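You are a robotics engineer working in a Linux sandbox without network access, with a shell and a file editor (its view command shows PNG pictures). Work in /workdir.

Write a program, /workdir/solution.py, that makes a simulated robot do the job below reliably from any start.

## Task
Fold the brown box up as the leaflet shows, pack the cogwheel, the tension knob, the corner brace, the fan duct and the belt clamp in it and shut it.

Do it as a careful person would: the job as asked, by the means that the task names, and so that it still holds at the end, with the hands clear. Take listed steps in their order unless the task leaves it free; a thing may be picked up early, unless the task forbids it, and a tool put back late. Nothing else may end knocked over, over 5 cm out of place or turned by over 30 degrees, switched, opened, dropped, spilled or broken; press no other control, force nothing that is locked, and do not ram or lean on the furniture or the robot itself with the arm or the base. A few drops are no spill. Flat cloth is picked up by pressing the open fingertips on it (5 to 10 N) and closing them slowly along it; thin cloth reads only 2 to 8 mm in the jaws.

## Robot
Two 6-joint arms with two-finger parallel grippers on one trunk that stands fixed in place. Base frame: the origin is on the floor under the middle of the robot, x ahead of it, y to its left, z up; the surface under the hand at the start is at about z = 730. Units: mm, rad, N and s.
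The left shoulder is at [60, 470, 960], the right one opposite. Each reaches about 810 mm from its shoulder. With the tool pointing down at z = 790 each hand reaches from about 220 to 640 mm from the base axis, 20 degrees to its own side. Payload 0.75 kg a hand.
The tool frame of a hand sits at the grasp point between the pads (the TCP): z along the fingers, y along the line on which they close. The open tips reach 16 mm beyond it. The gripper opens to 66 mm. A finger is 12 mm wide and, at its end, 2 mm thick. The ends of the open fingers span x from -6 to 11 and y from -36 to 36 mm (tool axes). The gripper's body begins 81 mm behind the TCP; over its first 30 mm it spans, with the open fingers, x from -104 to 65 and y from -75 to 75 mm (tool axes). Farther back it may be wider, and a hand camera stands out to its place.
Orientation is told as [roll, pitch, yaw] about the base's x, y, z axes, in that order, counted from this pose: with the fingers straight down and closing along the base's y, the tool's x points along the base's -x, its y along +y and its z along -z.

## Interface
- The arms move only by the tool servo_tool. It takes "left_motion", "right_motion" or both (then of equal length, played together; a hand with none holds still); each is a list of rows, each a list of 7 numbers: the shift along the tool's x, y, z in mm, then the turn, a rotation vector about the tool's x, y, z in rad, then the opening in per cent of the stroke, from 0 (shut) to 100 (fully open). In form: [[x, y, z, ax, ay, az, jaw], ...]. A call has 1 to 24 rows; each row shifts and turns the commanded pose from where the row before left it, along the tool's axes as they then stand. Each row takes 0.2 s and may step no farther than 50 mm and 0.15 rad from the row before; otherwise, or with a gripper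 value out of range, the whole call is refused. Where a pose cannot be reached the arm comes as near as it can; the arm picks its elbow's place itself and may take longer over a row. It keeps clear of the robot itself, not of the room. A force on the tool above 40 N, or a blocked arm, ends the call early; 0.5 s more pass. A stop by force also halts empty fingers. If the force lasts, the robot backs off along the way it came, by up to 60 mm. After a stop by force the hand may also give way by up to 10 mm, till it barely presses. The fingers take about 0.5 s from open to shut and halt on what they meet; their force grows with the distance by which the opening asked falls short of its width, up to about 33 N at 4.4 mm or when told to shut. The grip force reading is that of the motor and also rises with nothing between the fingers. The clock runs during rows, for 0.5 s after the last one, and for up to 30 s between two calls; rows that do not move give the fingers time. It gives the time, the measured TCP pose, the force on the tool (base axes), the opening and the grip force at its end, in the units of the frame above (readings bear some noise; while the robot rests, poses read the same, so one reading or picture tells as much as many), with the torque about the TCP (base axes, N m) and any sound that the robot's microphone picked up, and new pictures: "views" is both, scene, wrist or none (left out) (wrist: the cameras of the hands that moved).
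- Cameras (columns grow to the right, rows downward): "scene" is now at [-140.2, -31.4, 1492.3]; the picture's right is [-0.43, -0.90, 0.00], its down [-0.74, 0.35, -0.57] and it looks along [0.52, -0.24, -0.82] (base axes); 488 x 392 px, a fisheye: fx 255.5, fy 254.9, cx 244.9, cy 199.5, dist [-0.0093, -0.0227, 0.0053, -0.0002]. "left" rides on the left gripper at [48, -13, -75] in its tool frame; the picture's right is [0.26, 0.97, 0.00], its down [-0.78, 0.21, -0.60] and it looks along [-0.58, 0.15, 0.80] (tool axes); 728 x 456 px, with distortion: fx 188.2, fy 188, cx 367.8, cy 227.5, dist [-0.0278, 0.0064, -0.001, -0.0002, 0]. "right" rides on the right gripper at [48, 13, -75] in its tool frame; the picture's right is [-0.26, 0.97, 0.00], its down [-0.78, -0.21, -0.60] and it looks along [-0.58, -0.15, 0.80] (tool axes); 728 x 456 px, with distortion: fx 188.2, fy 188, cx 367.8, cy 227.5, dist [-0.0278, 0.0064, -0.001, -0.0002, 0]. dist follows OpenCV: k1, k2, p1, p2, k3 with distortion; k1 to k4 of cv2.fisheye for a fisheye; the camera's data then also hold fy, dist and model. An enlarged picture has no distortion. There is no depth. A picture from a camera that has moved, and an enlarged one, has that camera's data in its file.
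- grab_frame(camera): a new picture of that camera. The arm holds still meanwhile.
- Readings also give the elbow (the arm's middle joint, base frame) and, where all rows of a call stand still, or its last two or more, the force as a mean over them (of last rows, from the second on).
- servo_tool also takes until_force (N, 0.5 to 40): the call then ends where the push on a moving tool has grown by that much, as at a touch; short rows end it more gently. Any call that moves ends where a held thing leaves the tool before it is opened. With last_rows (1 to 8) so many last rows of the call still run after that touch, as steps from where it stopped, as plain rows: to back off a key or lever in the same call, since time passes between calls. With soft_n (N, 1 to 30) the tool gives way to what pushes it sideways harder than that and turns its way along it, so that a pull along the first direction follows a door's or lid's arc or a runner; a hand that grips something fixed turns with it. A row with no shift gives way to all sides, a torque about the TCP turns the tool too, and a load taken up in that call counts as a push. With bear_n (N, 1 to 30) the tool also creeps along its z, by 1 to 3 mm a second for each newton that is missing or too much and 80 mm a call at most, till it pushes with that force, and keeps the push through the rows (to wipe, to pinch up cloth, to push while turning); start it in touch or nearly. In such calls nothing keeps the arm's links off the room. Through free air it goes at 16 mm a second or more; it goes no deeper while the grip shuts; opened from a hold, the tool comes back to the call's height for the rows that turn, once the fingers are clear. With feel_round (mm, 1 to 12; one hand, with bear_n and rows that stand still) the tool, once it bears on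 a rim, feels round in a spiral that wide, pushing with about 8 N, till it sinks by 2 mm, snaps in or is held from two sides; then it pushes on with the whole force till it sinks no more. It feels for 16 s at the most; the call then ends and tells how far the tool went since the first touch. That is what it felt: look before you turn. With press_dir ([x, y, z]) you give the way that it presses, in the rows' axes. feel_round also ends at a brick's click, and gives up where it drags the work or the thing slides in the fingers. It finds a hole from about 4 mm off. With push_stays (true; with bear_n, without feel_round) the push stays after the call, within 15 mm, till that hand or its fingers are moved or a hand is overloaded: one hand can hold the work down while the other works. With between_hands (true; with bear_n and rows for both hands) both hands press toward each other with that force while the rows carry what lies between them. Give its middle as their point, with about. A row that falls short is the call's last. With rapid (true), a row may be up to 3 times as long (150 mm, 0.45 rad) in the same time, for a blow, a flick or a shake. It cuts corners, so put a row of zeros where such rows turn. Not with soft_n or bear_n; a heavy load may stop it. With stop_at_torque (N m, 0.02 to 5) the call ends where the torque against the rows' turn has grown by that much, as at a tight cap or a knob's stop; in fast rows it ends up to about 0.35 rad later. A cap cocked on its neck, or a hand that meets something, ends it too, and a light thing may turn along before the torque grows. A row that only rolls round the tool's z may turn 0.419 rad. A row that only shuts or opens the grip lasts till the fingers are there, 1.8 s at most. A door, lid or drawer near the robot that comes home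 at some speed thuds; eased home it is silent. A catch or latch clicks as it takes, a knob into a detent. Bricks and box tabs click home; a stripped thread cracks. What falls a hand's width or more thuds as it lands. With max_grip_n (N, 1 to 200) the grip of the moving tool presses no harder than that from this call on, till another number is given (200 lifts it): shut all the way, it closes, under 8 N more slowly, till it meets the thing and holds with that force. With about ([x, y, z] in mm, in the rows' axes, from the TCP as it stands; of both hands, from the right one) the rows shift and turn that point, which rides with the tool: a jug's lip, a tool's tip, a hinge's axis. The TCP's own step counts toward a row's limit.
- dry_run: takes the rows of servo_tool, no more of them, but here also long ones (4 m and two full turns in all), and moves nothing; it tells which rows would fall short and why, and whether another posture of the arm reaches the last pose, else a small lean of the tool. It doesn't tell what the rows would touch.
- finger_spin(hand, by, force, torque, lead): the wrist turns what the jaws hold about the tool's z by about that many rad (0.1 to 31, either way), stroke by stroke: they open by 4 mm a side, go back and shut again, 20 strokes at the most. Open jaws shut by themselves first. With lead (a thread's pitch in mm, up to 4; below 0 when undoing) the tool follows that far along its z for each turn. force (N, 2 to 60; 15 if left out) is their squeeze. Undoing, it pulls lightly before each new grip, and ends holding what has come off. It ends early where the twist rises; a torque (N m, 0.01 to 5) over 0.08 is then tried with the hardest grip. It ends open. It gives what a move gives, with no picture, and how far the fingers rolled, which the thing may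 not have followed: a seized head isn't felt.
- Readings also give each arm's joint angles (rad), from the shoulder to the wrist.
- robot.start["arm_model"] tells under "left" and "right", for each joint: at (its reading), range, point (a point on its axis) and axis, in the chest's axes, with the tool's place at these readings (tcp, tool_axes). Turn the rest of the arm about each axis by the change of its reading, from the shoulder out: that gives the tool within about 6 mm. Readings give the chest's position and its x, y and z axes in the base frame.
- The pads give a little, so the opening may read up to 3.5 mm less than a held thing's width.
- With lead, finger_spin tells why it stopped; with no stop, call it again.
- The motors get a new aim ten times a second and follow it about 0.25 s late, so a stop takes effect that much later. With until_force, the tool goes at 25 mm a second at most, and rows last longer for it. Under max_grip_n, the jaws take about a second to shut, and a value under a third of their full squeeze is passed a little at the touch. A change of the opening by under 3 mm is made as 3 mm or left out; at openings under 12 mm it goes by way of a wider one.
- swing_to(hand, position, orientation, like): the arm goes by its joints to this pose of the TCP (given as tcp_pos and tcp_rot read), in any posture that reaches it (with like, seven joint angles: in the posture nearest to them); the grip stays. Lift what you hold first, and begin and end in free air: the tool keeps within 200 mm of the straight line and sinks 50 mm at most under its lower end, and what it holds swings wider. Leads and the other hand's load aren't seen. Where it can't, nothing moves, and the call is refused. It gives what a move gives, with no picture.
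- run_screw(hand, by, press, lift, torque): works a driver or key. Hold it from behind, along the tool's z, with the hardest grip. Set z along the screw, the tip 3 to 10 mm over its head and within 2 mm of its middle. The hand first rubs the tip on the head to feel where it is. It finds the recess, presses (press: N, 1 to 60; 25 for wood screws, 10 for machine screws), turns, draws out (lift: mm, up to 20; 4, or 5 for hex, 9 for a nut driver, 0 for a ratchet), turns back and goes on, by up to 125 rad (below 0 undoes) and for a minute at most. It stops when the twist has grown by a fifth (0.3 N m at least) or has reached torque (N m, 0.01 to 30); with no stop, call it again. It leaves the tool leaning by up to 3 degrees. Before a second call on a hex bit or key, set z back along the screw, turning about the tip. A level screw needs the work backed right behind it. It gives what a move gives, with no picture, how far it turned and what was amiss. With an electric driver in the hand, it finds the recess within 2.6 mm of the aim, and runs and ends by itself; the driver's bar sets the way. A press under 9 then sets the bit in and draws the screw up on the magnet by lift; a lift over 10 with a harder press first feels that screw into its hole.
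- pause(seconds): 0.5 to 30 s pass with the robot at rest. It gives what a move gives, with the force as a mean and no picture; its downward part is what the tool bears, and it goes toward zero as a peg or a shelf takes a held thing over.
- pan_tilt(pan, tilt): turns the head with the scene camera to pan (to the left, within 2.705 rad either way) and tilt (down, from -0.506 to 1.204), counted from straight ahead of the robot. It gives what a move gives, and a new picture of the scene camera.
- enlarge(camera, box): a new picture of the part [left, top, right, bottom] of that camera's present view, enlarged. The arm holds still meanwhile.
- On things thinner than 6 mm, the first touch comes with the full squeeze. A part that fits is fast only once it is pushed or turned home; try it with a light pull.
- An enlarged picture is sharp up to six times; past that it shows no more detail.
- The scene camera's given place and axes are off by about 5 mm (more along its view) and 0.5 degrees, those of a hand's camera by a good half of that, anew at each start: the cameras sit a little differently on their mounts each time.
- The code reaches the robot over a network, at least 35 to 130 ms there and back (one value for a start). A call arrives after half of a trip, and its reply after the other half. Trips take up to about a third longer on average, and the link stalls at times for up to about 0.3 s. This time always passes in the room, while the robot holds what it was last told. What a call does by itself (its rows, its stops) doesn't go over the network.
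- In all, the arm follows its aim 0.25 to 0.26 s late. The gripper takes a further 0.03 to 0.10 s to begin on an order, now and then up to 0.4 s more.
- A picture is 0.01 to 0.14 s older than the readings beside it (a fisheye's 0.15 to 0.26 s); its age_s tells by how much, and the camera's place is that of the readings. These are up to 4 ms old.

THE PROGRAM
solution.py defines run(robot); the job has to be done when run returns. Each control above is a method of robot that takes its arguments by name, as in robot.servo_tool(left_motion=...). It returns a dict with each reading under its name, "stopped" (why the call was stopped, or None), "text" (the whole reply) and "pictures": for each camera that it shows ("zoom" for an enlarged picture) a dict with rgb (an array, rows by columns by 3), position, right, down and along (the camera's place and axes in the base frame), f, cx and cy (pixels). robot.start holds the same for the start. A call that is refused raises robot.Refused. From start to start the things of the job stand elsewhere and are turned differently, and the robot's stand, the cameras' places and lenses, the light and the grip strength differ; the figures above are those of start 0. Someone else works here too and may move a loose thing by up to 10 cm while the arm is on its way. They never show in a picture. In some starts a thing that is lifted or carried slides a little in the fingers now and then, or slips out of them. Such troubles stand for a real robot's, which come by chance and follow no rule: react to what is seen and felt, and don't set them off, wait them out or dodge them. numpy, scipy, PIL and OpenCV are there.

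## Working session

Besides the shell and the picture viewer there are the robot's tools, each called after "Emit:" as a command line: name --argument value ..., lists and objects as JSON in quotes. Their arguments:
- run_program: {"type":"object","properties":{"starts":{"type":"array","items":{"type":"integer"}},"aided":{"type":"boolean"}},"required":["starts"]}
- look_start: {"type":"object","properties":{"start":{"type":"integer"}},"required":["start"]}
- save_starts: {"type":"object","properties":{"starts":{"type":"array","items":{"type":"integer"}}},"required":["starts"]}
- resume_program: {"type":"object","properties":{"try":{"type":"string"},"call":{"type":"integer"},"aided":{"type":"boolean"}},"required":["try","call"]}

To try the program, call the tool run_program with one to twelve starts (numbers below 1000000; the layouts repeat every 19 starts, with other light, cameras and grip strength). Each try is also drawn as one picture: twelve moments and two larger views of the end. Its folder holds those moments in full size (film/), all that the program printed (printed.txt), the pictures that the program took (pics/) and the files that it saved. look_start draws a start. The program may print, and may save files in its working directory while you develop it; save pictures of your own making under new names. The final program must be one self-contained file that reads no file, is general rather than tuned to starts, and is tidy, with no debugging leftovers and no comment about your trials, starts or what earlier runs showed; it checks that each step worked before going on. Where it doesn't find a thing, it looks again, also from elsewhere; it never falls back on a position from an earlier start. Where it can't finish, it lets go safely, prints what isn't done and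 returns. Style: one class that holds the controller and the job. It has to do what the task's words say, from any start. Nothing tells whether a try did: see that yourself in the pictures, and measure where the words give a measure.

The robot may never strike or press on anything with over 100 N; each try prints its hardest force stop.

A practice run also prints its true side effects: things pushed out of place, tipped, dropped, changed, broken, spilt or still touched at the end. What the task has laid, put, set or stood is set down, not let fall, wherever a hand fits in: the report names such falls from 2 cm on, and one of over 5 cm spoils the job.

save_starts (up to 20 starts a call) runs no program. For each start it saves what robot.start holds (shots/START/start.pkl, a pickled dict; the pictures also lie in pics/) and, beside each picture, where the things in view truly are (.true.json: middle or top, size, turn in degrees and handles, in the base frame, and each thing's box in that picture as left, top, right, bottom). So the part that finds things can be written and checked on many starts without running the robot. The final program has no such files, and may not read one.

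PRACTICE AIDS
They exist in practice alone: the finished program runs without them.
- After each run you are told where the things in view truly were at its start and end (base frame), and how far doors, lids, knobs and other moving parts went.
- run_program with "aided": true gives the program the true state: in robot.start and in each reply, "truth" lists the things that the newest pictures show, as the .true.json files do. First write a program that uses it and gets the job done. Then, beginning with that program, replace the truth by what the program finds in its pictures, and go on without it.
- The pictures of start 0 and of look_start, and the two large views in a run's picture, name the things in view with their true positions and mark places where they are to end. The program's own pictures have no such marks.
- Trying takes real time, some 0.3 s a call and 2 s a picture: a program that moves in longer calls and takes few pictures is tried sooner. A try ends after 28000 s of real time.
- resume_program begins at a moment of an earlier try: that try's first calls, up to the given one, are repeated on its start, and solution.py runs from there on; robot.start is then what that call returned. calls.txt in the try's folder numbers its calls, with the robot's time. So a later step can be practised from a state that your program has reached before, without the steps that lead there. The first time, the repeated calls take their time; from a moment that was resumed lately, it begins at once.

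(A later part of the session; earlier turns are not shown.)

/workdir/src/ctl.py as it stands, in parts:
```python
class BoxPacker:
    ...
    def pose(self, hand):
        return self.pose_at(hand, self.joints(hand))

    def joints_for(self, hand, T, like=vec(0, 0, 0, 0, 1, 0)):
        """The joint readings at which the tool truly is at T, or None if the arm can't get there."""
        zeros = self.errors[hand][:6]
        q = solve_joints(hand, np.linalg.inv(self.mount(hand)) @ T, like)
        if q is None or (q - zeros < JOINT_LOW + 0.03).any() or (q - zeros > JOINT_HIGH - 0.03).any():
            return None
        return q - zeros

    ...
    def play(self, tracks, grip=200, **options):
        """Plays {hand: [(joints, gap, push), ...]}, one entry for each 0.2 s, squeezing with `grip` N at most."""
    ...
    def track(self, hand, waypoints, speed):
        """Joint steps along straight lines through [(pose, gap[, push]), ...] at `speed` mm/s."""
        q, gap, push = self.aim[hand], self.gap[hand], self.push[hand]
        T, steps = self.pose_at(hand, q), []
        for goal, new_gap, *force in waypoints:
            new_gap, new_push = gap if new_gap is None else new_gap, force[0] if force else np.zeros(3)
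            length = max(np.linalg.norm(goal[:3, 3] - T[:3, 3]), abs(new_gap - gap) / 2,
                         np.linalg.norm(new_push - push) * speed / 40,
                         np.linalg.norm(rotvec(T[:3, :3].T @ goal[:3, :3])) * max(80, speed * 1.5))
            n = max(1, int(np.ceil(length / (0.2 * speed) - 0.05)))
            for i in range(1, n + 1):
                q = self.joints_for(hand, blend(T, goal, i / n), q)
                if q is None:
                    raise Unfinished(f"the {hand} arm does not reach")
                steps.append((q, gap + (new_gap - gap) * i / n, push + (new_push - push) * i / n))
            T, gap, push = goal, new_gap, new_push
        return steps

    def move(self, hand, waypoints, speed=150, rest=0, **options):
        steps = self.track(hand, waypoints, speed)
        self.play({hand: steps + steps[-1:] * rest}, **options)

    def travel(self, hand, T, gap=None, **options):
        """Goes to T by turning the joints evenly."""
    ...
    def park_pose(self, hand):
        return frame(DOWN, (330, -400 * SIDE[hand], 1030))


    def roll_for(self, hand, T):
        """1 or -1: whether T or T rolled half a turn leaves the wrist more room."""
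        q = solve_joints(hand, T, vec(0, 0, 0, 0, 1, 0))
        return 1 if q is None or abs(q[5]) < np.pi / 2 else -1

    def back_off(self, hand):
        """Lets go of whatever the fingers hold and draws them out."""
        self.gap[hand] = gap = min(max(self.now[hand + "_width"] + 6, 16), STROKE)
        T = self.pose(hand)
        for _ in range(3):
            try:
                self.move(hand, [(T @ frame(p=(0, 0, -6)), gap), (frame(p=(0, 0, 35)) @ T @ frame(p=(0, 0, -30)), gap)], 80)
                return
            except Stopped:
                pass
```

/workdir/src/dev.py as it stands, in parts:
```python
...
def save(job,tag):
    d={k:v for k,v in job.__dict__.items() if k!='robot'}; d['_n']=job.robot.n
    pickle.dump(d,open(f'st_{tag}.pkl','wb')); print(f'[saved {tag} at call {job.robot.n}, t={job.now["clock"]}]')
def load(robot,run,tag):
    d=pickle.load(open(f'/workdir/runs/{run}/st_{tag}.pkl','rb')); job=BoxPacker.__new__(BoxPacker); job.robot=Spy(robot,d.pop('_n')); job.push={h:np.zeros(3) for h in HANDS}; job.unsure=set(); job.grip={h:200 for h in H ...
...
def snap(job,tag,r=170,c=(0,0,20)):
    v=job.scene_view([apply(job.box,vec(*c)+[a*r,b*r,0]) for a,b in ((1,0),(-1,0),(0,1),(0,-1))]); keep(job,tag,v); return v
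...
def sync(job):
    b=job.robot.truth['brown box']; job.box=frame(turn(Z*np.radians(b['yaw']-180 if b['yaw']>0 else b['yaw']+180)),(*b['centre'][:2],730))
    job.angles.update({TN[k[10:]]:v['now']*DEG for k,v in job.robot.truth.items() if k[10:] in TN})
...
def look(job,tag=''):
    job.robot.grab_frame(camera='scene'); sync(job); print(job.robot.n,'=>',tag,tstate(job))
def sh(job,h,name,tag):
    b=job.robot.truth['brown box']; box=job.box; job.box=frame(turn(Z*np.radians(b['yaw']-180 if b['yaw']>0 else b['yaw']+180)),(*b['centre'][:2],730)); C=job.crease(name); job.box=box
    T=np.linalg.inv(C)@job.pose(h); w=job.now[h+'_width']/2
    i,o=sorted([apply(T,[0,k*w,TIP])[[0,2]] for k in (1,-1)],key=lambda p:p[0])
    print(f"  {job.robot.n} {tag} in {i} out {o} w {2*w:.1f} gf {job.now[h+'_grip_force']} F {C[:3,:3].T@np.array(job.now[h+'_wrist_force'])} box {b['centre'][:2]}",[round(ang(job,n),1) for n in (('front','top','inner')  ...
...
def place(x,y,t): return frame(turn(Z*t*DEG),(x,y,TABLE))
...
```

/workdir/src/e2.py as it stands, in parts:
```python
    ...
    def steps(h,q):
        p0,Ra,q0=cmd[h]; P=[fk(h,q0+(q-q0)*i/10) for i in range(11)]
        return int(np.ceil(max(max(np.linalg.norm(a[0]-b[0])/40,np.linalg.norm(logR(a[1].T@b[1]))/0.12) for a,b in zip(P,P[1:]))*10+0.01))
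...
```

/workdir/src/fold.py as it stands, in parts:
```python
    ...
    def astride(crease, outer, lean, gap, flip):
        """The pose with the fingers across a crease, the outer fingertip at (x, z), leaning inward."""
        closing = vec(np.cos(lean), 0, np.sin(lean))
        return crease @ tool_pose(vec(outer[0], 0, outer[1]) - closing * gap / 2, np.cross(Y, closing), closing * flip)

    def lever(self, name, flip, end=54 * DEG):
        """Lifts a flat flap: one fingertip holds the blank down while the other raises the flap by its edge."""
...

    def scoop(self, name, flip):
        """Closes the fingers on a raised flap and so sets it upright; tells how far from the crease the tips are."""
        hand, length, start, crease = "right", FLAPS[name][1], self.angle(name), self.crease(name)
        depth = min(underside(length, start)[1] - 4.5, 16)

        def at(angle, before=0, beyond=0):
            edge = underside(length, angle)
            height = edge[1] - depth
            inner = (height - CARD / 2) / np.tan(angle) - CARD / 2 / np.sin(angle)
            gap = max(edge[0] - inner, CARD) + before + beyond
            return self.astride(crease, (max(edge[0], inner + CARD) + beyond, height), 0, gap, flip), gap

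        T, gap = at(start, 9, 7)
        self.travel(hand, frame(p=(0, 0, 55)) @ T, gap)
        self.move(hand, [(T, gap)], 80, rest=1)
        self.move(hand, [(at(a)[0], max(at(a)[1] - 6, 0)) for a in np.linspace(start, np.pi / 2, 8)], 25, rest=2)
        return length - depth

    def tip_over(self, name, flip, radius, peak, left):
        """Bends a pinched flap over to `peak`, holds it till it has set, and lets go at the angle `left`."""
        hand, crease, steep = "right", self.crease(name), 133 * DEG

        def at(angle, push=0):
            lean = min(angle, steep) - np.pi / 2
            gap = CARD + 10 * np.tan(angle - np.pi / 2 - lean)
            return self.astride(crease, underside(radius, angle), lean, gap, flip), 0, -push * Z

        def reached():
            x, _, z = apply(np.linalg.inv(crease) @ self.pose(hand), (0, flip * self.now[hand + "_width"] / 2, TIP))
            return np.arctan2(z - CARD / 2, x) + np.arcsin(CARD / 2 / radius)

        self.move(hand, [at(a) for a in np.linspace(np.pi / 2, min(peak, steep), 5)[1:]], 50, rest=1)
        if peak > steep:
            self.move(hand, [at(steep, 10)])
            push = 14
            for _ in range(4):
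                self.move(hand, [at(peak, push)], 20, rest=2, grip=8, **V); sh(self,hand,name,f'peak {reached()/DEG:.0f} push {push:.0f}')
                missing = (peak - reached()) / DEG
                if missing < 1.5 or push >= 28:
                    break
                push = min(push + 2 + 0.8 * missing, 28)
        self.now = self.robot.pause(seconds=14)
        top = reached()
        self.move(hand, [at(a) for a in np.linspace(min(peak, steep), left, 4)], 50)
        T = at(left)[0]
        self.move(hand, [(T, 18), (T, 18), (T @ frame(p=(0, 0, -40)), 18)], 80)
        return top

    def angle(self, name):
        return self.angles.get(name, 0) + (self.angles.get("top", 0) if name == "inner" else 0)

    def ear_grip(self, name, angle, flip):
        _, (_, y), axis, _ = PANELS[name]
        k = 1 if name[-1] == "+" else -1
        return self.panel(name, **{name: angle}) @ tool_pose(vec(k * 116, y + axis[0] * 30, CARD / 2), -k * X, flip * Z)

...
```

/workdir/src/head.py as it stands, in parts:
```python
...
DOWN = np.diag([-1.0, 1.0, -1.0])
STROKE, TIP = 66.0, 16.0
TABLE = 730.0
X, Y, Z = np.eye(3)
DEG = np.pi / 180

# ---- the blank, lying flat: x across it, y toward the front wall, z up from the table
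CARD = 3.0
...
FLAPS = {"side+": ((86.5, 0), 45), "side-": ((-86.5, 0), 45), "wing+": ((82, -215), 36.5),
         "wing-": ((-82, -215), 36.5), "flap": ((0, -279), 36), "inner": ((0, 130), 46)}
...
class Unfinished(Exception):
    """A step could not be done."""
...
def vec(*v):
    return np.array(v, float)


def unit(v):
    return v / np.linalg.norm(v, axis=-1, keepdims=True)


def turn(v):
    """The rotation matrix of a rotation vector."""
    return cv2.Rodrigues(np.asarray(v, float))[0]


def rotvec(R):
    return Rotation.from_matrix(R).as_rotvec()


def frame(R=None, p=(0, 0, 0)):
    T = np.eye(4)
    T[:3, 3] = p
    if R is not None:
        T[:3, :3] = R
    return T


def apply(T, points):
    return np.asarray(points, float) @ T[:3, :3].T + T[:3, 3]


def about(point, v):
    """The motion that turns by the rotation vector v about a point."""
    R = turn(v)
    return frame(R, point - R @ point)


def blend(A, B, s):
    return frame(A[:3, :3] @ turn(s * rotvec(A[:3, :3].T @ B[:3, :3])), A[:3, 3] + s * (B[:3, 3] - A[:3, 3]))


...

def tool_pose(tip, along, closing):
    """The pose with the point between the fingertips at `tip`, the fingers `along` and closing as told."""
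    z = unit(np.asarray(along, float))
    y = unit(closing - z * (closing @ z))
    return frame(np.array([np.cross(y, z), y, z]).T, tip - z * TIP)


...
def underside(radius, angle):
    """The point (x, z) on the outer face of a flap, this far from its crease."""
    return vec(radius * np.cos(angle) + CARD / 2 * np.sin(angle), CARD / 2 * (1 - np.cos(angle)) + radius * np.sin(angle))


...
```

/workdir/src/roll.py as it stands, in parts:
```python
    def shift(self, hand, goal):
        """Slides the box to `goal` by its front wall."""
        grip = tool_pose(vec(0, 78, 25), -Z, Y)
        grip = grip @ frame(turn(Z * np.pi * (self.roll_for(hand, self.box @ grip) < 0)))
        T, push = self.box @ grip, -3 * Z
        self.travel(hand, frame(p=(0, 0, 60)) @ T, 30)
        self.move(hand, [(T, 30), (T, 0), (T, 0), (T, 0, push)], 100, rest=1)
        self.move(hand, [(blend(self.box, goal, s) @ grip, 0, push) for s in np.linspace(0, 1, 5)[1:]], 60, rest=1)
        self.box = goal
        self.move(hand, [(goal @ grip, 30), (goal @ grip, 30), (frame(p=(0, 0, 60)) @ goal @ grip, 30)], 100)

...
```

```bash
cd /workdir
python3 - <<'E'
s=open('src/ctl.py').read()
a=s.index('\n    def roll_for'); b=s.index('    def back_off')
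s=s[:a]+'''    def strain_of(self, hand, poses):
        """How awkward a path is for the arm: near its limits, near a straight wrist or near the robot's own table."""
        q, cost = vec(0, 0, 0, 0, 1, 0), 0
        for T in poses:
            last, q = q, self.joints_for(hand, T, q)
            if q is None or (T is not poses[0] and abs(q - last).max() > 1.5):
                return np.inf
            x, _, z = apply(T, HAND_HULL).T
            cost = max(cost, 8 * max(0.4 - q[4], 0) + 8 * max(0.6 - q[2], 0) + 4 * max(abs(q[5]) - 2.5, 0) + 0.03 * abs(q[5])
                       + 0.2 * max(np.minimum(PLATE_EDGE - x, PLATE_TOP - z).max(), 0))
        return cost

    def easiest(self, hand, path, tilts=(0, 10, -10, 20, -20, 30, -30)):
        """The style (half roll of the hand, tilt about its closing line) in which path(style) suits the arm best."""
        styles = [(flip, tilt * DEG) for tilt in tilts for flip in (1, -1)]
        costs = [self.strain_of(hand, path(style)) + abs(style[1]) for style in styles]
        if min(costs) == np.inf:
            raise Unfinished(f"the {hand} arm does not reach")
        return styles[np.argmin(costs)]

'''+s[b:]
s=s.replace("""            for i in range(1, n + 1):
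                q = self.joints_for(hand, blend(T, goal, i / n), q)
                if q is None:
                    raise Unfinished(f"the {hand} arm does not reach")
                steps.append((q, gap + (new_gap - gap) * i / n, push + (new_push - push) * i / n))
""","""            for i in range(1, n + 1):
                last, q = q, self.joints_for(hand, blend(T, goal, i / n), q)
                if q is None:
                    raise Unfinished(f"the {hand} arm does not reach")
                parts = int(abs(q - last).max() / 0.2) + 1
                steps += [(last + (q - last) * k / parts, gap + (new_gap - gap) * i / n, push + (new_push - push) * i / n)
                          for k in range(1, parts + 1)]
""")
open('src/ctl.py','w').write(s)
s=open('src/head.py').read()
s=s.replace("TABLE = 730.0\n","""TABLE = 730.0
PLATE_EDGE, PLATE_TOP = 190.0, 840.0                          # the robot's own mounting plate, with a margin
HAND_HULL = np.array([(x, y, z) for x in (-35, 27) for y in (-78, 78) for z in (-72, -105)]
                     + [(58, 0, -70), (-107, 20, -88), (-107, -20, -88), (-107, 0, -130)], float)
""")
s=s.replace('''def tool_pose(tip, along, closing):
    """The pose with the point between the fingertips at `tip`, the fingers `along` and closing as told."""
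    z = unit(np.asarray(along, float))
    y = unit(closing - z * (closing @ z))
    return frame(np.array([np.cross(y, z), y, z]).T, tip - z * TIP)
''','''def tool_pose(tip, along, closing, style=(1, 0)):
    """The pose with the point between the fingertips at `tip`, the fingers `along` and closing as told.

    A style rolls the hand half round (-1) and tilts it about the closing line."""
    flip, tilt = style
    z = unit(np.asarray(along, float))
    y = unit(closing - z * (closing @ z))
    R = turn(y * tilt) @ np.array([np.cross(flip * y, z), flip * y, z]).T
    return frame(R, tip - z * 6 * abs(np.sin(tilt)) - R[:, 2] * TIP)
''')
open('src/head.py','w').write(s)
s=open('src/fold.py').read()
s=s.replace("np.cross(Y, closing), closing * flip)","np.cross(Y, closing), closing, style)")
s=s.replace("-k * X, flip * Z)","-k * X, Z, style)")
s=s.replace("(0, flip * self.now","(0, style[0] * self.now").replace("flip","style")
a=s.index('    def scoop'); b=s.index('    def tip_over')
s=s[:a]+'''    def scoop(self, name, style):
        """Closes the fingers on a raised flap and so sets it upright; tells how far from the crease the tips are."""
        hand, length, start, crease = "right", FLAPS[name][1], self.angle(name), self.crease(name)
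        bite = 0.38 * length
        first = min(underside(length, start)[1] - 4.5, bite)

        def at(angle, before=0, beyond=0):
            edge = underside(length, angle)
            height = edge[1] - np.interp(angle / DEG, (45, 75), (first, bite))
            inner = (height - CARD / 2) / np.tan(angle) - CARD / 2 / np.sin(angle)
            gap = max(edge[0] - inner, CARD) + before + beyond
            return self.astride(crease, (max(edge[0], inner + CARD) + beyond, height), 0, gap, style), gap

        T, gap = at(start, 9, 7)
        self.travel(hand, frame(p=(0, 0, 55)) @ T, gap)
        self.move(hand, [(T, gap)], 80, rest=1)
        self.move(hand, [(at(a)[0], max(at(a)[1] - 6, 0), -np.interp(a / DEG, (40, 60), (0, 6)) * Z)
                         for a in np.linspace(start, np.pi / 2, 8)], 25, rest=2, **V); sh(self,hand,name,'scoop')
        return length - bite

    def flap_style(self, name):
        crease, length = self.crease(name), FLAPS[name][1]
        return self.easiest("right", lambda style: [self.astride(crease, tip, lean * DEG, gap, style) for tip, lean, gap in (
            ((length + 12, 0), -5, 60), ((length, 5), 10, 58), ((length - 10, 25), 22, 55), ((20, 35), 34, 50), ((-20, 18), 43, 5))])

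'''+s[b:]
s=s.replace("return self.astride(crease, underside(radius, angle), lean, gap, style), 0, -push * Z","return self.astride(crease, underside(radius, angle), lean, gap, style), 0, -push * Z").replace("def at(angle, push=0):","def at(angle, push=5):")
open('src/fold.py','w').write(s)
s=open('src/roll.py').read()
s=s.replace("flip","style").replace("""            T = self.astride(crease, tip + gap * vec(np.cos(lean), np.sin(lean)), lean, gap, style)
            return T @ about(Z * TIP, Y * style * TILT), gap
""","""            return self.astride(crease, tip + gap * vec(np.cos(lean), np.sin(lean)), lean, gap, style), gap
""")
s=s.replace("""        grip = tool_pose(vec(0, 78, 25), -Z, Y)
        grip = grip @ frame(turn(Z * np.pi * (self.roll_for(hand, self.box @ grip) < 0)))
""","""        grip = tool_pose(vec(0, 78, 25), -Z, Y, self.easiest(
            hand, lambda style: [box @ tool_pose(vec(0, 78, 25), -Z, Y, style) for box in (self.box, goal)]))
""")
open('src/roll.py','w').write(s)
E
cat > src/x13.py <<'E'
NS=1
def run(robot):
    job=load(robot,'039_start18','seated'); look(job); h='right'
    job.shift(h,place(338,-125,10)); job.travel(h,job.park_pose(h)); look(job,'shift')
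    for n,peak in (('wing+',150),('wing-',150),('flap',156)):
        style=job.flap_style(n); print(n,style)
        job.lever(n,style); look(job,'lever')
        r=job.scoop(n,style); look(job,'scoop'); job.tip_over(n,style,r,peak*DEG,95*DEG); look(job,'set'); snap(job,n,r=200,c=(0,-120,20)); save(job,n)
E
./mk.sh 1200 head.py ctl.py see.py fold.py roll.py dev.py x13.py; grep -n "roll_for" src/{head,ctl,see,fold,roll}.py
```

```text
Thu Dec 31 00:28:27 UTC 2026
```

Emit:
resume_program --try "039_start18" --call 164 --aided true

```text
start 18: the program crashed; ended at 429 s after 15 calls; force stops 0; side effects: none; picture: runs/041_start18/film.png
truly, at the start (base frame, mm): brown box middle [404.0, -144.0, 731.0], turned 170.0 degrees; cogwheel middle [613.0, 172.0, 738.0], turned -156.0 degrees; brown box inside top [404.0, -146.0, 733.0], turned 170.0 degrees; tension knob middle [462.0, 131.0, 738.0], turned 95.0 degrees; corner brace middle [564.0, 105.0, 739.0], turned -170.0 degrees; fan duct middle [473.0, 245.0, 738.0], turned 7.0 degrees; belt clamp middle [398.0, 122.0, 738.0], turned 79.0 degrees; brown box right side middle [297.0, -125.0, 731.0], turned to -0.0 degrees (shut 90.0, open 0.0); top bearing middle [375.0, 360.0, 735.0], turned -90.0 degrees; bed spacer middle [440.0, 375.0, 738.0], turned -90.0 degrees; hand knob middle [315.0, 360.0, 739.0], turned -90.0 degrees; brown box right front ear middle [316.0, -20.0, 731.0], turned to -0.0 degrees (shut 90.0, open 0.0); brown box front wall middle [423.0, -42.0, 731.0], turned to -0.0 degrees (shut 90.0, open 0.0); brown box right back ear middle [278.0, -227.0, 731.0], turned to 0.0 degrees (shut 90.0, open 0.0); brown box wall top middle [427.0, -16.0, 731.0], turned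 to -0.0 degrees (shut 90.0, open 0.0); brown box back wall middle [386.0, -247.0, 731.0], turned to -0.0 degrees (shut 90.0, open 0.0)
truly, at the end (base frame, mm): brown box middle [338.0, -126.0, 732.0], turned -170.0 degrees; cogwheel middle [613.0, 172.0, 738.0], turned -156.0 degrees; brown box inside top [338.0, -128.0, 733.0], turned -170.0 degrees; tension knob middle [462.0, 131.0, 738.0], turned 95.0 degrees; corner brace middle [564.0, 105.0, 739.0], turned -170.0 degrees; fan duct middle [473.0, 245.0, 738.0], turned 7.0 degrees; belt clamp middle [398.0, 122.0, 738.0], turned 79.0 degrees; brown box lid middle [374.0, -326.0, 731.0], turned to 0.0 degrees (shut 90.0, open 0.0); brown box left lid wing middle [472.0, -312.0, 732.0], turned to 0.2 degrees (shut 90.0, open 0.0); brown box back wall middle [356.0, -229.0, 732.0], turned to -0.0 degrees (shut 90.0, open 0.0); brown box left back ear middle [412.0, -194.0, 754.0], turned to 86.3 degrees (shut 90.0, open 0.0); brown box lid flap middle [390.0, -419.0, 732.0], turned to 0.1 degrees (shut 90.0, open 0.0); brown box right lid wing middle [276.0, -347.0, 732.0], turned to 0.4 degrees (shut 90.0, open 0.0); brown box right back ear middle [292.0, -217.0, 754.0], turned to 84.1 degrees (shut 90.0, open 0.0); brown box left side middle [424.0, -111.0, 754.0], turned to 89.4 degrees (shut 90.0, open 0.0); brown box right side middle [253.0, -141.0, 754.0], turned to 89.4 degrees (shut 90.0, open 0.0)
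truly, parts that move: brown box right side turns from 90 (shut) to 0 (open) degrees: -0 at the start, -0 to 89.4 on the way, 89.4 at the end; brown box right front ear turns from 90 (shut) to 0 (open) degrees: -0 at the start, -0 to -0 on the way, -0 at the end; brown box front wall turns from 90 (shut) to 0 (open) degrees: -0 at the start, -0 to 89.5 on the way, 89.4 at the end; brown box right back ear turns from 90 (shut) to 0 (open) degrees: 0 at the start, 0 to 84.1 on the way, 84.1 at the end; brown box wall top turns from 90 (shut) to 0 (open) degrees: -0 at the start, -0 to 92 on the way, 90.7 at the end; brown box back wall turns from 90 (shut) to 0 (open) degrees: -0 at the start, -0.3 to -0 on the way, -0 at the end; brown box lid flap turns from 90 (shut) to 0 (open) degrees: 0 at the start, 0 to 0.1 on the way, 0.1 at the end; brown box lid turns from 90 (shut) to 0 (open) degrees: 0 at the start, 0 to 0.1 on the way, 0 at the end
165 =>  box [334.0, -146.0, 732.0] 1.0 tilt 0 | 
171 => shift box [336.0, -126.0, 732.0] 9.0 tilt 0 | 
wing+ (-1, -0.3490658503988659)
  174 down in [-18.8   4.5] out [37.7  2.3] w 56.6 gf 0.1 F [15.8  3.7 19.1] box [336.0, -126.0] [0.6]
  175 shut in [-18.2   4.4] out [37.7  2.3] w 55.9 gf 9.2 F [17.9  3.9 18.7] box [336.0, -126.0] [0.7]
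  176 lev in [-20.2   5.3] out [-20.2   5.3] w 0.0 gf 6.5 F [-2.1  1.6 22. ] box [338.0, -126.0] [0.2]
179 => lever box [338.0, -126.0, 732.0] 10.0 tilt 0 | back ear+=86 back ear-=84 side+=89 side-=89
Traceback (most recent call last):
  File "solution.py", line 835, in run
    r=job.scoop(n,style); look(job,'scoop'); job.tip_over(n,style,r,peak*DEG,95*DEG); look(job,'set'); snap(job,n,r=200,c=(0,-120,20)); save(job,n)
  File "solution.py", line 633, in scoop
    self.travel(hand, frame(p=(0, 0, 55)) @ T, gap)
    ~~~~~~~~~~~^^^^^^^^^^^^^^^^^^^^^^^^^^^^^^^^^^^^
  File "solution.py", line 355, in travel
    raise Unfinished(f"the {hand} arm does not reach")
<run_path>.Unfinished: the right arm does not reach
```

```bash
cd /workdir; cat > src/x14.py <<'E'
def trial(self,name,style,bias,G,end=13*DEG):
        hand, length, start = "right", FLAPS[name][1], 0
        crease = self.crease(name) @ frame(p=(-3, 0, 0))
        inner = vec(-min(60 - length, 20), CARD)
        def at(angle):
            reach = underside(length, angle) - inner
            lean = np.arctan2(reach[1], reach[0])+bias
            gap = np.hypot(*reach)
            return self.astride(crease, inner + gap * vec(np.cos(lean), np.sin(lean)), lean, gap, style), gap
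        T, gap = at(start)
        outside = [self.astride(crease, (inner[0] + gap + x, z), -0.1, gap, style) for x, z in ((10, 60), (10, 6), (10, 0), (0, 0))]
        press = -20 * Z - 2 * crease[:3, 0]
        self.travel(hand, outside[0], gap)
        self.move(hand, [(outside[1], gap)], rest=1)
        self.move(hand, [(outside[2], gap, -4 * Z), (outside[3], gap, -4 * Z - 2 * crease[:3, 0]), (T, gap, -20 * Z)], 25, rest=1)
        def st():
            A=np.linalg.inv(crease)@self.pose(hand); w=self.now[hand+'_width']/2
            i,o=sorted([apply(A,[0,k*w,TIP])[[0,2]] for k in (1,-1)],key=lambda p:p[0]); return f'{i} {o}'
        s=st()
        try:
            self.play({hand: [(self.aim[hand], 0, press)] * 3}, grip=G); s+=' | '+st()
            self.move(hand, [(at(a)[0], 0, press-3*Z) for a in np.linspace(start, end, 3)[1:]], 30, grip=G,rest=1); s+=' | '+st()
            self.move(hand, [(at(0)[0], self.now[hand + "_width"]+8, press / 4)], rest=1, grip=3)
        except Stopped as e: s+=' stop'
        print(name,style[0],round(style[1]/DEG),'bias',round(bias/DEG,1),G,s)
        self.back_off(hand); self.travel(hand,frame(p=(0,-100,100))@self.pose(hand))
        self.robot.grab_frame(camera='scene'); sync(self)
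def run(robot):
    job=load(robot,'039_start18','seated'); look(job); h='right'
    job.shift(h,place(338,-125,10)); job.travel(h,job.park_pose(h)); look(job,'shift'); save(job,'shifted')
    for tilt,bias,G in ((0,0,10),(-20,0,10),(20,0,10),(0,-1,10),(-20,-1,10),(20,-1,10),(0,1,10),(0,0,13),(-20,-1,13),(0,-2,10)):
        for n,flip in (('wing+',-1),('wing-',1)):
            try: trial(job,n,(flip,tilt*DEG),bias*DEG,G)
            except (Stopped,Unfinished) as e: print(n,e); job.back_off(h)
    look(job)
E
./mk.sh 1500 head.py ctl.py see.py fold.py roll.py dev.py x14.py
```

```text
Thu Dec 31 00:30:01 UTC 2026
```

Emit:
resume_program --try "039_start18" --call 164 --aided true

```text
start 18: the program ran to its end; ended at 594 s after 131 calls; force stops 0; side effects: none; picture: runs/042_start18/film.png
truly, at the start (base frame, mm): brown box middle [404.0, -144.0, 731.0], turned 170.0 degrees; cogwheel middle [613.0, 172.0, 738.0], turned -156.0 degrees; brown box inside top [404.0, -146.0, 733.0], turned 170.0 degrees; tension knob middle [462.0, 131.0, 738.0], turned 95.0 degrees; corner brace middle [564.0, 105.0, 739.0], turned -170.0 degrees; fan duct middle [473.0, 245.0, 738.0], turned 7.0 degrees; belt clamp middle [398.0, 122.0, 738.0], turned 79.0 degrees; brown box right side middle [297.0, -125.0, 731.0], turned to -0.0 degrees (shut 90.0, open 0.0); top bearing middle [375.0, 360.0, 735.0], turned -90.0 degrees; bed spacer middle [440.0, 375.0, 738.0], turned -90.0 degrees; hand knob middle [315.0, 360.0, 739.0], turned -90.0 degrees; brown box right front ear middle [316.0, -20.0, 731.0], turned to -0.0 degrees (shut 90.0, open 0.0); brown box front wall middle [423.0, -42.0, 731.0], turned to -0.0 degrees (shut 90.0, open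 0.0); brown box right back ear middle [278.0, -227.0, 731.0], turned to 0.0 degrees (shut 90.0, open 0.0); brown box wall top middle [427.0, -16.0, 731.0], turned to -0.0 degrees (shut 90.0, open 0.0); brown box back wall middle [386.0, -247.0, 731.0], turned to -0.0 degrees (shut 90.0, open 0.0)
truly, at the end (base frame, mm): brown box middle [264.0, -126.0, 732.0], turned -179.0 degrees; cogwheel middle [613.0, 172.0, 738.0], turned -156.0 degrees; brown box inside top [264.0, -128.0, 733.0], turned -179.0 degrees; tension knob middle [462.0, 131.0, 738.0], turned 95.0 degrees; corner brace middle [564.0, 105.0, 739.0], turned -170.0 degrees; fan duct middle [473.0, 245.0, 738.0], turned 7.0 degrees; belt clamp middle [398.0, 122.0, 738.0], turned 79.0 degrees; brown box right lid wing middle [167.0, -334.0, 732.0], turned to 0.4 degrees (shut 90.0, open 0.0); brown box lid middle [267.0, -330.0, 731.0], turned to 0.0 degrees (shut 90.0, open 0.0); brown box lid flap middle [268.0, -424.0, 732.0], turned to 0.1 degrees (shut 90.0, open 0.0); brown box right back ear middle [203.0, -208.0, 754.0], turned to 84.1 degrees (shut 90.0, open 0.0); brown box back wall middle [265.0, -231.0, 732.0], turned to -0.0 degrees (shut 90.0, open 0.0); brown box left lid wing middle [366.0, -331.0, 732.0], turned to 1.0 degrees (shut 90.0, open 0.0); brown box left back ear middle [326.0, -205.0, 754.0], turned to 86.3 degrees (shut 90.0, open 0.0); brown box right side middle [177.0, -128.0, 754.0], turned to 89.4 degrees (shut 90.0, open 0.0); brown box left side middle [350.0, -125.0, 754.0], turned to 89.4 degrees (shut 90.0, open 0.0)
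truly, parts that move: brown box right side turns from 90 (shut) to 0 (open) degrees: -0 at the start, -0 to 89.4 on the way, 89.4 at the end; brown box right front ear turns from 90 (shut) to 0 (open) degrees: -0 at the start, -0 to -0 on the way, -0 at the end; brown box front wall turns from 90 (shut) to 0 (open) degrees: -0 at the start, -0 to 89.5 on the way, 89.4 at the end; brown box right back ear turns from 90 (shut) to 0 (open) degrees: 0 at the start, 0 to 84.1 on the way, 84.1 at the end; brown box wall top turns from 90 (shut) to 0 (open) degrees: -0 at the start, -0 to 91.8 on the way, 90.5 at the end; brown box back wall turns from 90 (shut) to 0 (open) degrees: -0 at the start, -0.1 to -0 on the way, -0 at the end; brown box lid flap turns from 90 (shut) to 0 (open) degrees: 0 at the start, 0 to 0.1 on the way, 0.1 at the end; brown box lid turns from 90 (shut) to 0 (open) degrees: 0 at the start, 0 to 0.1 on the way, 0 at the end
hand out of reach, approached as far as the arm can: row 4 (row 4: the arm would meet the robot's body; short by 14.0 mm and 0.017 rad)"]
wing- out of reach
wing+ -1 20 bias 0.0 10 [-15.7   7. ] [41.7  4.9] | [-15.4   6.7] [39.3  4.6] | [-15.9   6.6] [37.8 12.2]
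   :: 208 ["right hand out of reach, approached as far as the arm can: row 1 (row 1: the arm would meet the robot's body; short by 13.0 mm and 0.017 rad)"]
wing- out of reach
wing+ -1 0 bias -1.0 10 [-13.7   4.3] [43.2  1.4] | [-11.7   3.8] [39.7  1.2] | [-16.    3.9] [34.6  7.5]
   :: 221 ["right hand out of reach, approached as far as the arm can: row 1 (row 1: the arm would meet the robot's body; short by 24.0 mm and 0.017 rad)"]
wing- out of reach
wing+ -1 -20 bias -1.0 10 [-16.3   5. ] [39.8  1.7] | [-10.9   4.2] [38.6  1.7] | [-13.6   4.3] [34.  8.]
   :: 233 ["right hand out of reach, approached as far as the arm can: row 10 (row 10: the arm would meet the robot's body; short by 5.0 mm and 0.017 rad)"]
wing- out of reach
wing+ -1 20 bias -1.0 10 [-12.1   7.4] [44.   4.7] | [-8.6  6.5] [41.   4.4] | [-10.4   6.6] [38.2 11.1]
   :: 245 ["right hand out of reach, approached as far as the arm can: row 9 (row 9: the arm would meet the robot's body; short by 22.0 mm and 0.07 rad)"]
wing- out of reach
wing+ -1 0 bias 1.0 10 [-15.6   4.2] [40.6  2.5] | [-18.3   3.8] [37.6  1.9] | [-17.6   4.1] [37.2  9.9]
   :: 257 ["right hand out of reach, approached as far as the arm can: row 7 (row 7: the arm would meet the robot's body; short by 26.0 mm and 0.017 rad)"]
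wing- out of reach
wing+ -1 0 bias 0.0 13 [-15.6   4. ] [41.8  1.3] | [-14.8   3.7] [38.5  1.3] | [-16.6   3.6] [35.7  8.1]
   :: 269 ["right hand out of reach, approached as far as the arm can: row 7 (row 7: the arm would meet the robot's body; short by 32.0 mm and 0.017 rad)"]
wing- out of reach
wing+ -1 -20 bias -1.0 13 [-14.3   5. ] [42.2  2. ] | [-10.3   4.4] [39.9  1.8] | [-11.4   4. ] [36.2  7.9]
   :: 281 ["right hand out of reach, approached as far as the arm can: row 9 (row 9: the arm would meet the robot's body; short by 19.0 mm and 0.052 rad)"]
wing- out of reach
wing+ -1 0 bias -2.0 10 [-13.6   5.1] [42.1  1.1] | [-6.9  4.4] [38.2  1.6] | [-9.1  3.8] [31.2  6.2]
   :: 293 ["right hand out of reach, approached as far as the arm can: row 7 (row 7: the arm would meet the robot's body; short by 25.0 mm and 0.017 rad)"]
wing- out of reach
295 =>  box [264.0, -126.0, 732.0] 1.0 tilt 0 | back ear-=84 wing+=1 back ear+=86 side-=89 side+=89
```

```bash
cd /workdir; ./pr | head -8
```

```text
165 =>  box [334.0, -146.0, 732.0] 1.0 tilt 0 | 
171 => shift box [337.0, -126.0, 732.0] 9.0 tilt 0 | 
[saved shifted at call 171, t=414.2]
wing+ -1 0 bias 0.0 10 [-15.8   3.4] [41.2  0.8] | [-15.3   4.4] [39.7  2.1] | [-16.5   3.8] [38.1  8.9]
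   :: 182 ["right hand out of reach, approached as far as the arm can: row 2 (row 2: the arm would meet the robot's body; short by 12.0 mm and 0.0 rad)"]
wing- out of reach
wing+ -1 -20 bias 0.0 10 [-16.1   4.2] [40.4  1.9] | [-16.2   4.7] [39.9  2.4] | [-17.2   4.1] [38.   9.5]
   :: 195 ["right hand out of reach, approached as far as the arm can: row 4 (row 4: the arm would meet the robot's body; short by 14.0 mm and 0.017 rad)"]
```

```bash
cd /workdir
python3 - <<'E'
import json,glob,numpy as np
for k in range(19):
    T={}
    for f in glob.glob(f'shots/{k}/**/*.true.json',recursive=True):
        d=json.load(open(f)); 
        for t in (d if isinstance(d,list) else d.get('things',[])): T[t['name']]=t
    l=[v for n,v in T.items() if 'leaflet' in n]
    print(k,[(v['centre'],v.get('size'),v.get('yaw')) for v in l], [(n,[int(c) for c in v['centre'][:2]]) for n,v in T.items() if not n.startswith('brown') and 'leaflet' not in n and n not in('cogwheel','tension knob','corner brace','fan duct','belt clamp') and -620<v['centre'][1]<330])
E
cat > src/x15.py <<'E'
def run(robot):
    job=load(robot,'042_start18','shifted'); h='right'
    for name,R in (('rail x',turn(Z*np.pi/2)@DOWN),('rail y cam back',DOWN),('rail y cam fwd',turn(Z*np.pi*0.98)@DOWN)):
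        out=[]
        for y in (-450,-400,-350,-300,-250,-200,-150,-100,0):
            lo,hi=170,360
            for _ in range(5):
                x=(lo+hi)/2; rows=[]; T=job.sent[h]
                for G in (frame(R,(380,y,900)),frame(R,(380,y,746)),frame(R,(x,y,746))):
                    s=np.linalg.inv(T)@G; rows.append([*s[:3,3].tolist(),*rotvec(s[:3,:3]).tolist(),90]); T=G
                try: t=robot.dry_run(right_motion=rows)['text']
                except robot.Refused as e: t=str(e)
                if 'body' in t or 'short' in t: lo=x
                else: hi=x
            out.append(round(hi))
        print(name,out)
    print(t[:600])
E
./mk.sh 600 head.py ctl.py see.py fold.py roll.py dev.py x15.py
```

```text
0 [] [('top bearing', [275, 310]), ('bed spacer', [340, 325]), ('hand knob', [215, 310])]
1 [] [('top bearing', [325, 260]), ('hand knob', [265, 260]), ('bed spacer', [390, 275])]
2 [] [('bed spacer', [390, 325]), ('top bearing', [325, 260]), ('hand knob', [265, 260])]
3 [([682.0, -240.0, 863.0], [420.0, 193.0, 265.0], -99.0)] []
4 [] []
5 [] []
6 [] [('top bearing', [375, 260]), ('hand knob', [315, 260]), ('bed arm', [532, 324])]
7 [] []
8 [] [('bed spacer', [340, 275]), ('top bearing', [275, 260]), ('hand knob', [215, 260])]
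9 [] []
10 [] [('bed spacer', [390, 275]), ('top bearing', [325, 260]), ('hand knob', [265, 260])]
11 [] []
12 [] []
13 [] []
14 [] []
15 [] []
16 [] []
17 [] []
18 [] []
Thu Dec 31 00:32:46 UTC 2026
```

Emit:
resume_program --try "042_start18" --call 171 --aided true

```text
start 18: the program ran to its end; ended at 428 s after 135 calls; force stops 0; side effects: none; picture: runs/043_start18/film.png
truly, at the start (base frame, mm): brown box middle [404.0, -144.0, 731.0], turned 170.0 degrees; cogwheel middle [613.0, 172.0, 738.0], turned -156.0 degrees; brown box inside top [404.0, -146.0, 733.0], turned 170.0 degrees; tension knob middle [462.0, 131.0, 738.0], turned 95.0 degrees; corner brace middle [564.0, 105.0, 739.0], turned -170.0 degrees; fan duct middle [473.0, 245.0, 738.0], turned 7.0 degrees; belt clamp middle [398.0, 122.0, 738.0], turned 79.0 degrees; brown box right side middle [297.0, -125.0, 731.0], turned to -0.0 degrees (shut 90.0, open 0.0); top bearing middle [375.0, 360.0, 735.0], turned -90.0 degrees; bed spacer middle [440.0, 375.0, 738.0], turned -90.0 degrees; hand knob middle [315.0, 360.0, 739.0], turned -90.0 degrees; brown box right front ear middle [316.0, -20.0, 731.0], turned to -0.0 degrees (shut 90.0, open 0.0); brown box front wall middle [423.0, -42.0, 731.0], turned to -0.0 degrees (shut 90.0, open 0.0); brown box right back ear middle [278.0, -227.0, 731.0], turned to 0.0 degrees (shut 90.0, open 0.0); brown box wall top middle [427.0, -16.0, 731.0], turned to -0.0 degrees (shut 90.0, open 0.0); brown box back wall middle [386.0, -247.0, 731.0], turned to -0.0 degrees (shut 90.0, open 0.0)
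truly, at the end (base frame, mm): brown box middle [337.0, -126.0, 732.0], turned -171.0 degrees; cogwheel middle [613.0, 172.0, 738.0], turned -156.0 degrees; brown box inside top [337.0, -128.0, 733.0], turned -171.0 degrees; tension knob middle [462.0, 131.0, 738.0], turned 95.0 degrees; corner brace middle [564.0, 105.0, 739.0], turned -170.0 degrees; fan duct middle [473.0, 245.0, 738.0], turned 7.0 degrees; belt clamp middle [398.0, 122.0, 738.0], turned 79.0 degrees; hand knob middle [315.0, 360.0, 739.0], turned -90.0 degrees; top bearing middle [375.0, 360.0, 735.0], turned -90.0 degrees; bed plate middle [365.0, 445.0, 734.0], turned -94.0 degrees; brown box lid flap middle [384.0, -420.0, 732.0], turned to 0.0 degrees (shut 90.0, open 0.0); brown box right lid wing middle [272.0, -346.0, 732.0], turned to 0.4 degrees (shut 90.0, open 0.0); brown box lid middle [369.0, -327.0, 731.0], turned to 0.0 degrees (shut 90.0, open 0.0); bed spacer middle [440.0, 425.0, 738.0], turned -90.0 degrees; bed spacer middle [440.0, 375.0, 738.0], turned -90.0 degrees; bed spacer middle [440.0, 475.0, 738.0], turned -90.0 degrees
truly, parts that move: brown box right side turns from 90 (shut) to 0 (open) degrees: -0 at the start, -0 to 89.4 on the way, 89.4 at the end; brown box right front ear turns from 90 (shut) to 0 (open) degrees: -0 at the start, -0 to -0 on the way, -0 at the end; brown box front wall turns from 90 (shut) to 0 (open) degrees: -0 at the start, -0 to 89.5 on the way, 89.4 at the end; brown box right back ear turns from 90 (shut) to 0 (open) degrees: 0 at the start, 0 to 84.1 on the way, 84.1 at the end; brown box wall top turns from 90 (shut) to 0 (open) degrees: -0 at the start, -0 to 91.8 on the way, 90.5 at the end; brown box back wall turns from 90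 (shut) to 0 (open) degrees: -0 at the start, -0.1 to -0 on the way, -0 at the end; brown box lid flap turns from 90 (shut) to 0 (open) degrees: 0 at the start, 0 to 0 on the way, 0 at the end; brown box lid turns from 90 (shut) to 0 (open) degrees: 0 at the start, 0 to 0.1 on the way, 0 at the end
rail x [253, 253, 253, 253, 253, 253, 253, 253, 253]
rail y cam back [241, 241, 241, 241, 241, 241, 241, 241, 241]
rail y cam fwd [289, 277, 218, 218, 218, 218, 218, 218, 218]
right hand would fall short: row 3 (row 3: the arm would meet the robot's body; short by 7.0 mm and 0.0 rad; no clear posture reaches the last pose from here; it does with the tool turned by [-0.175, 0.192, 0.0] rad about the base axes)
```

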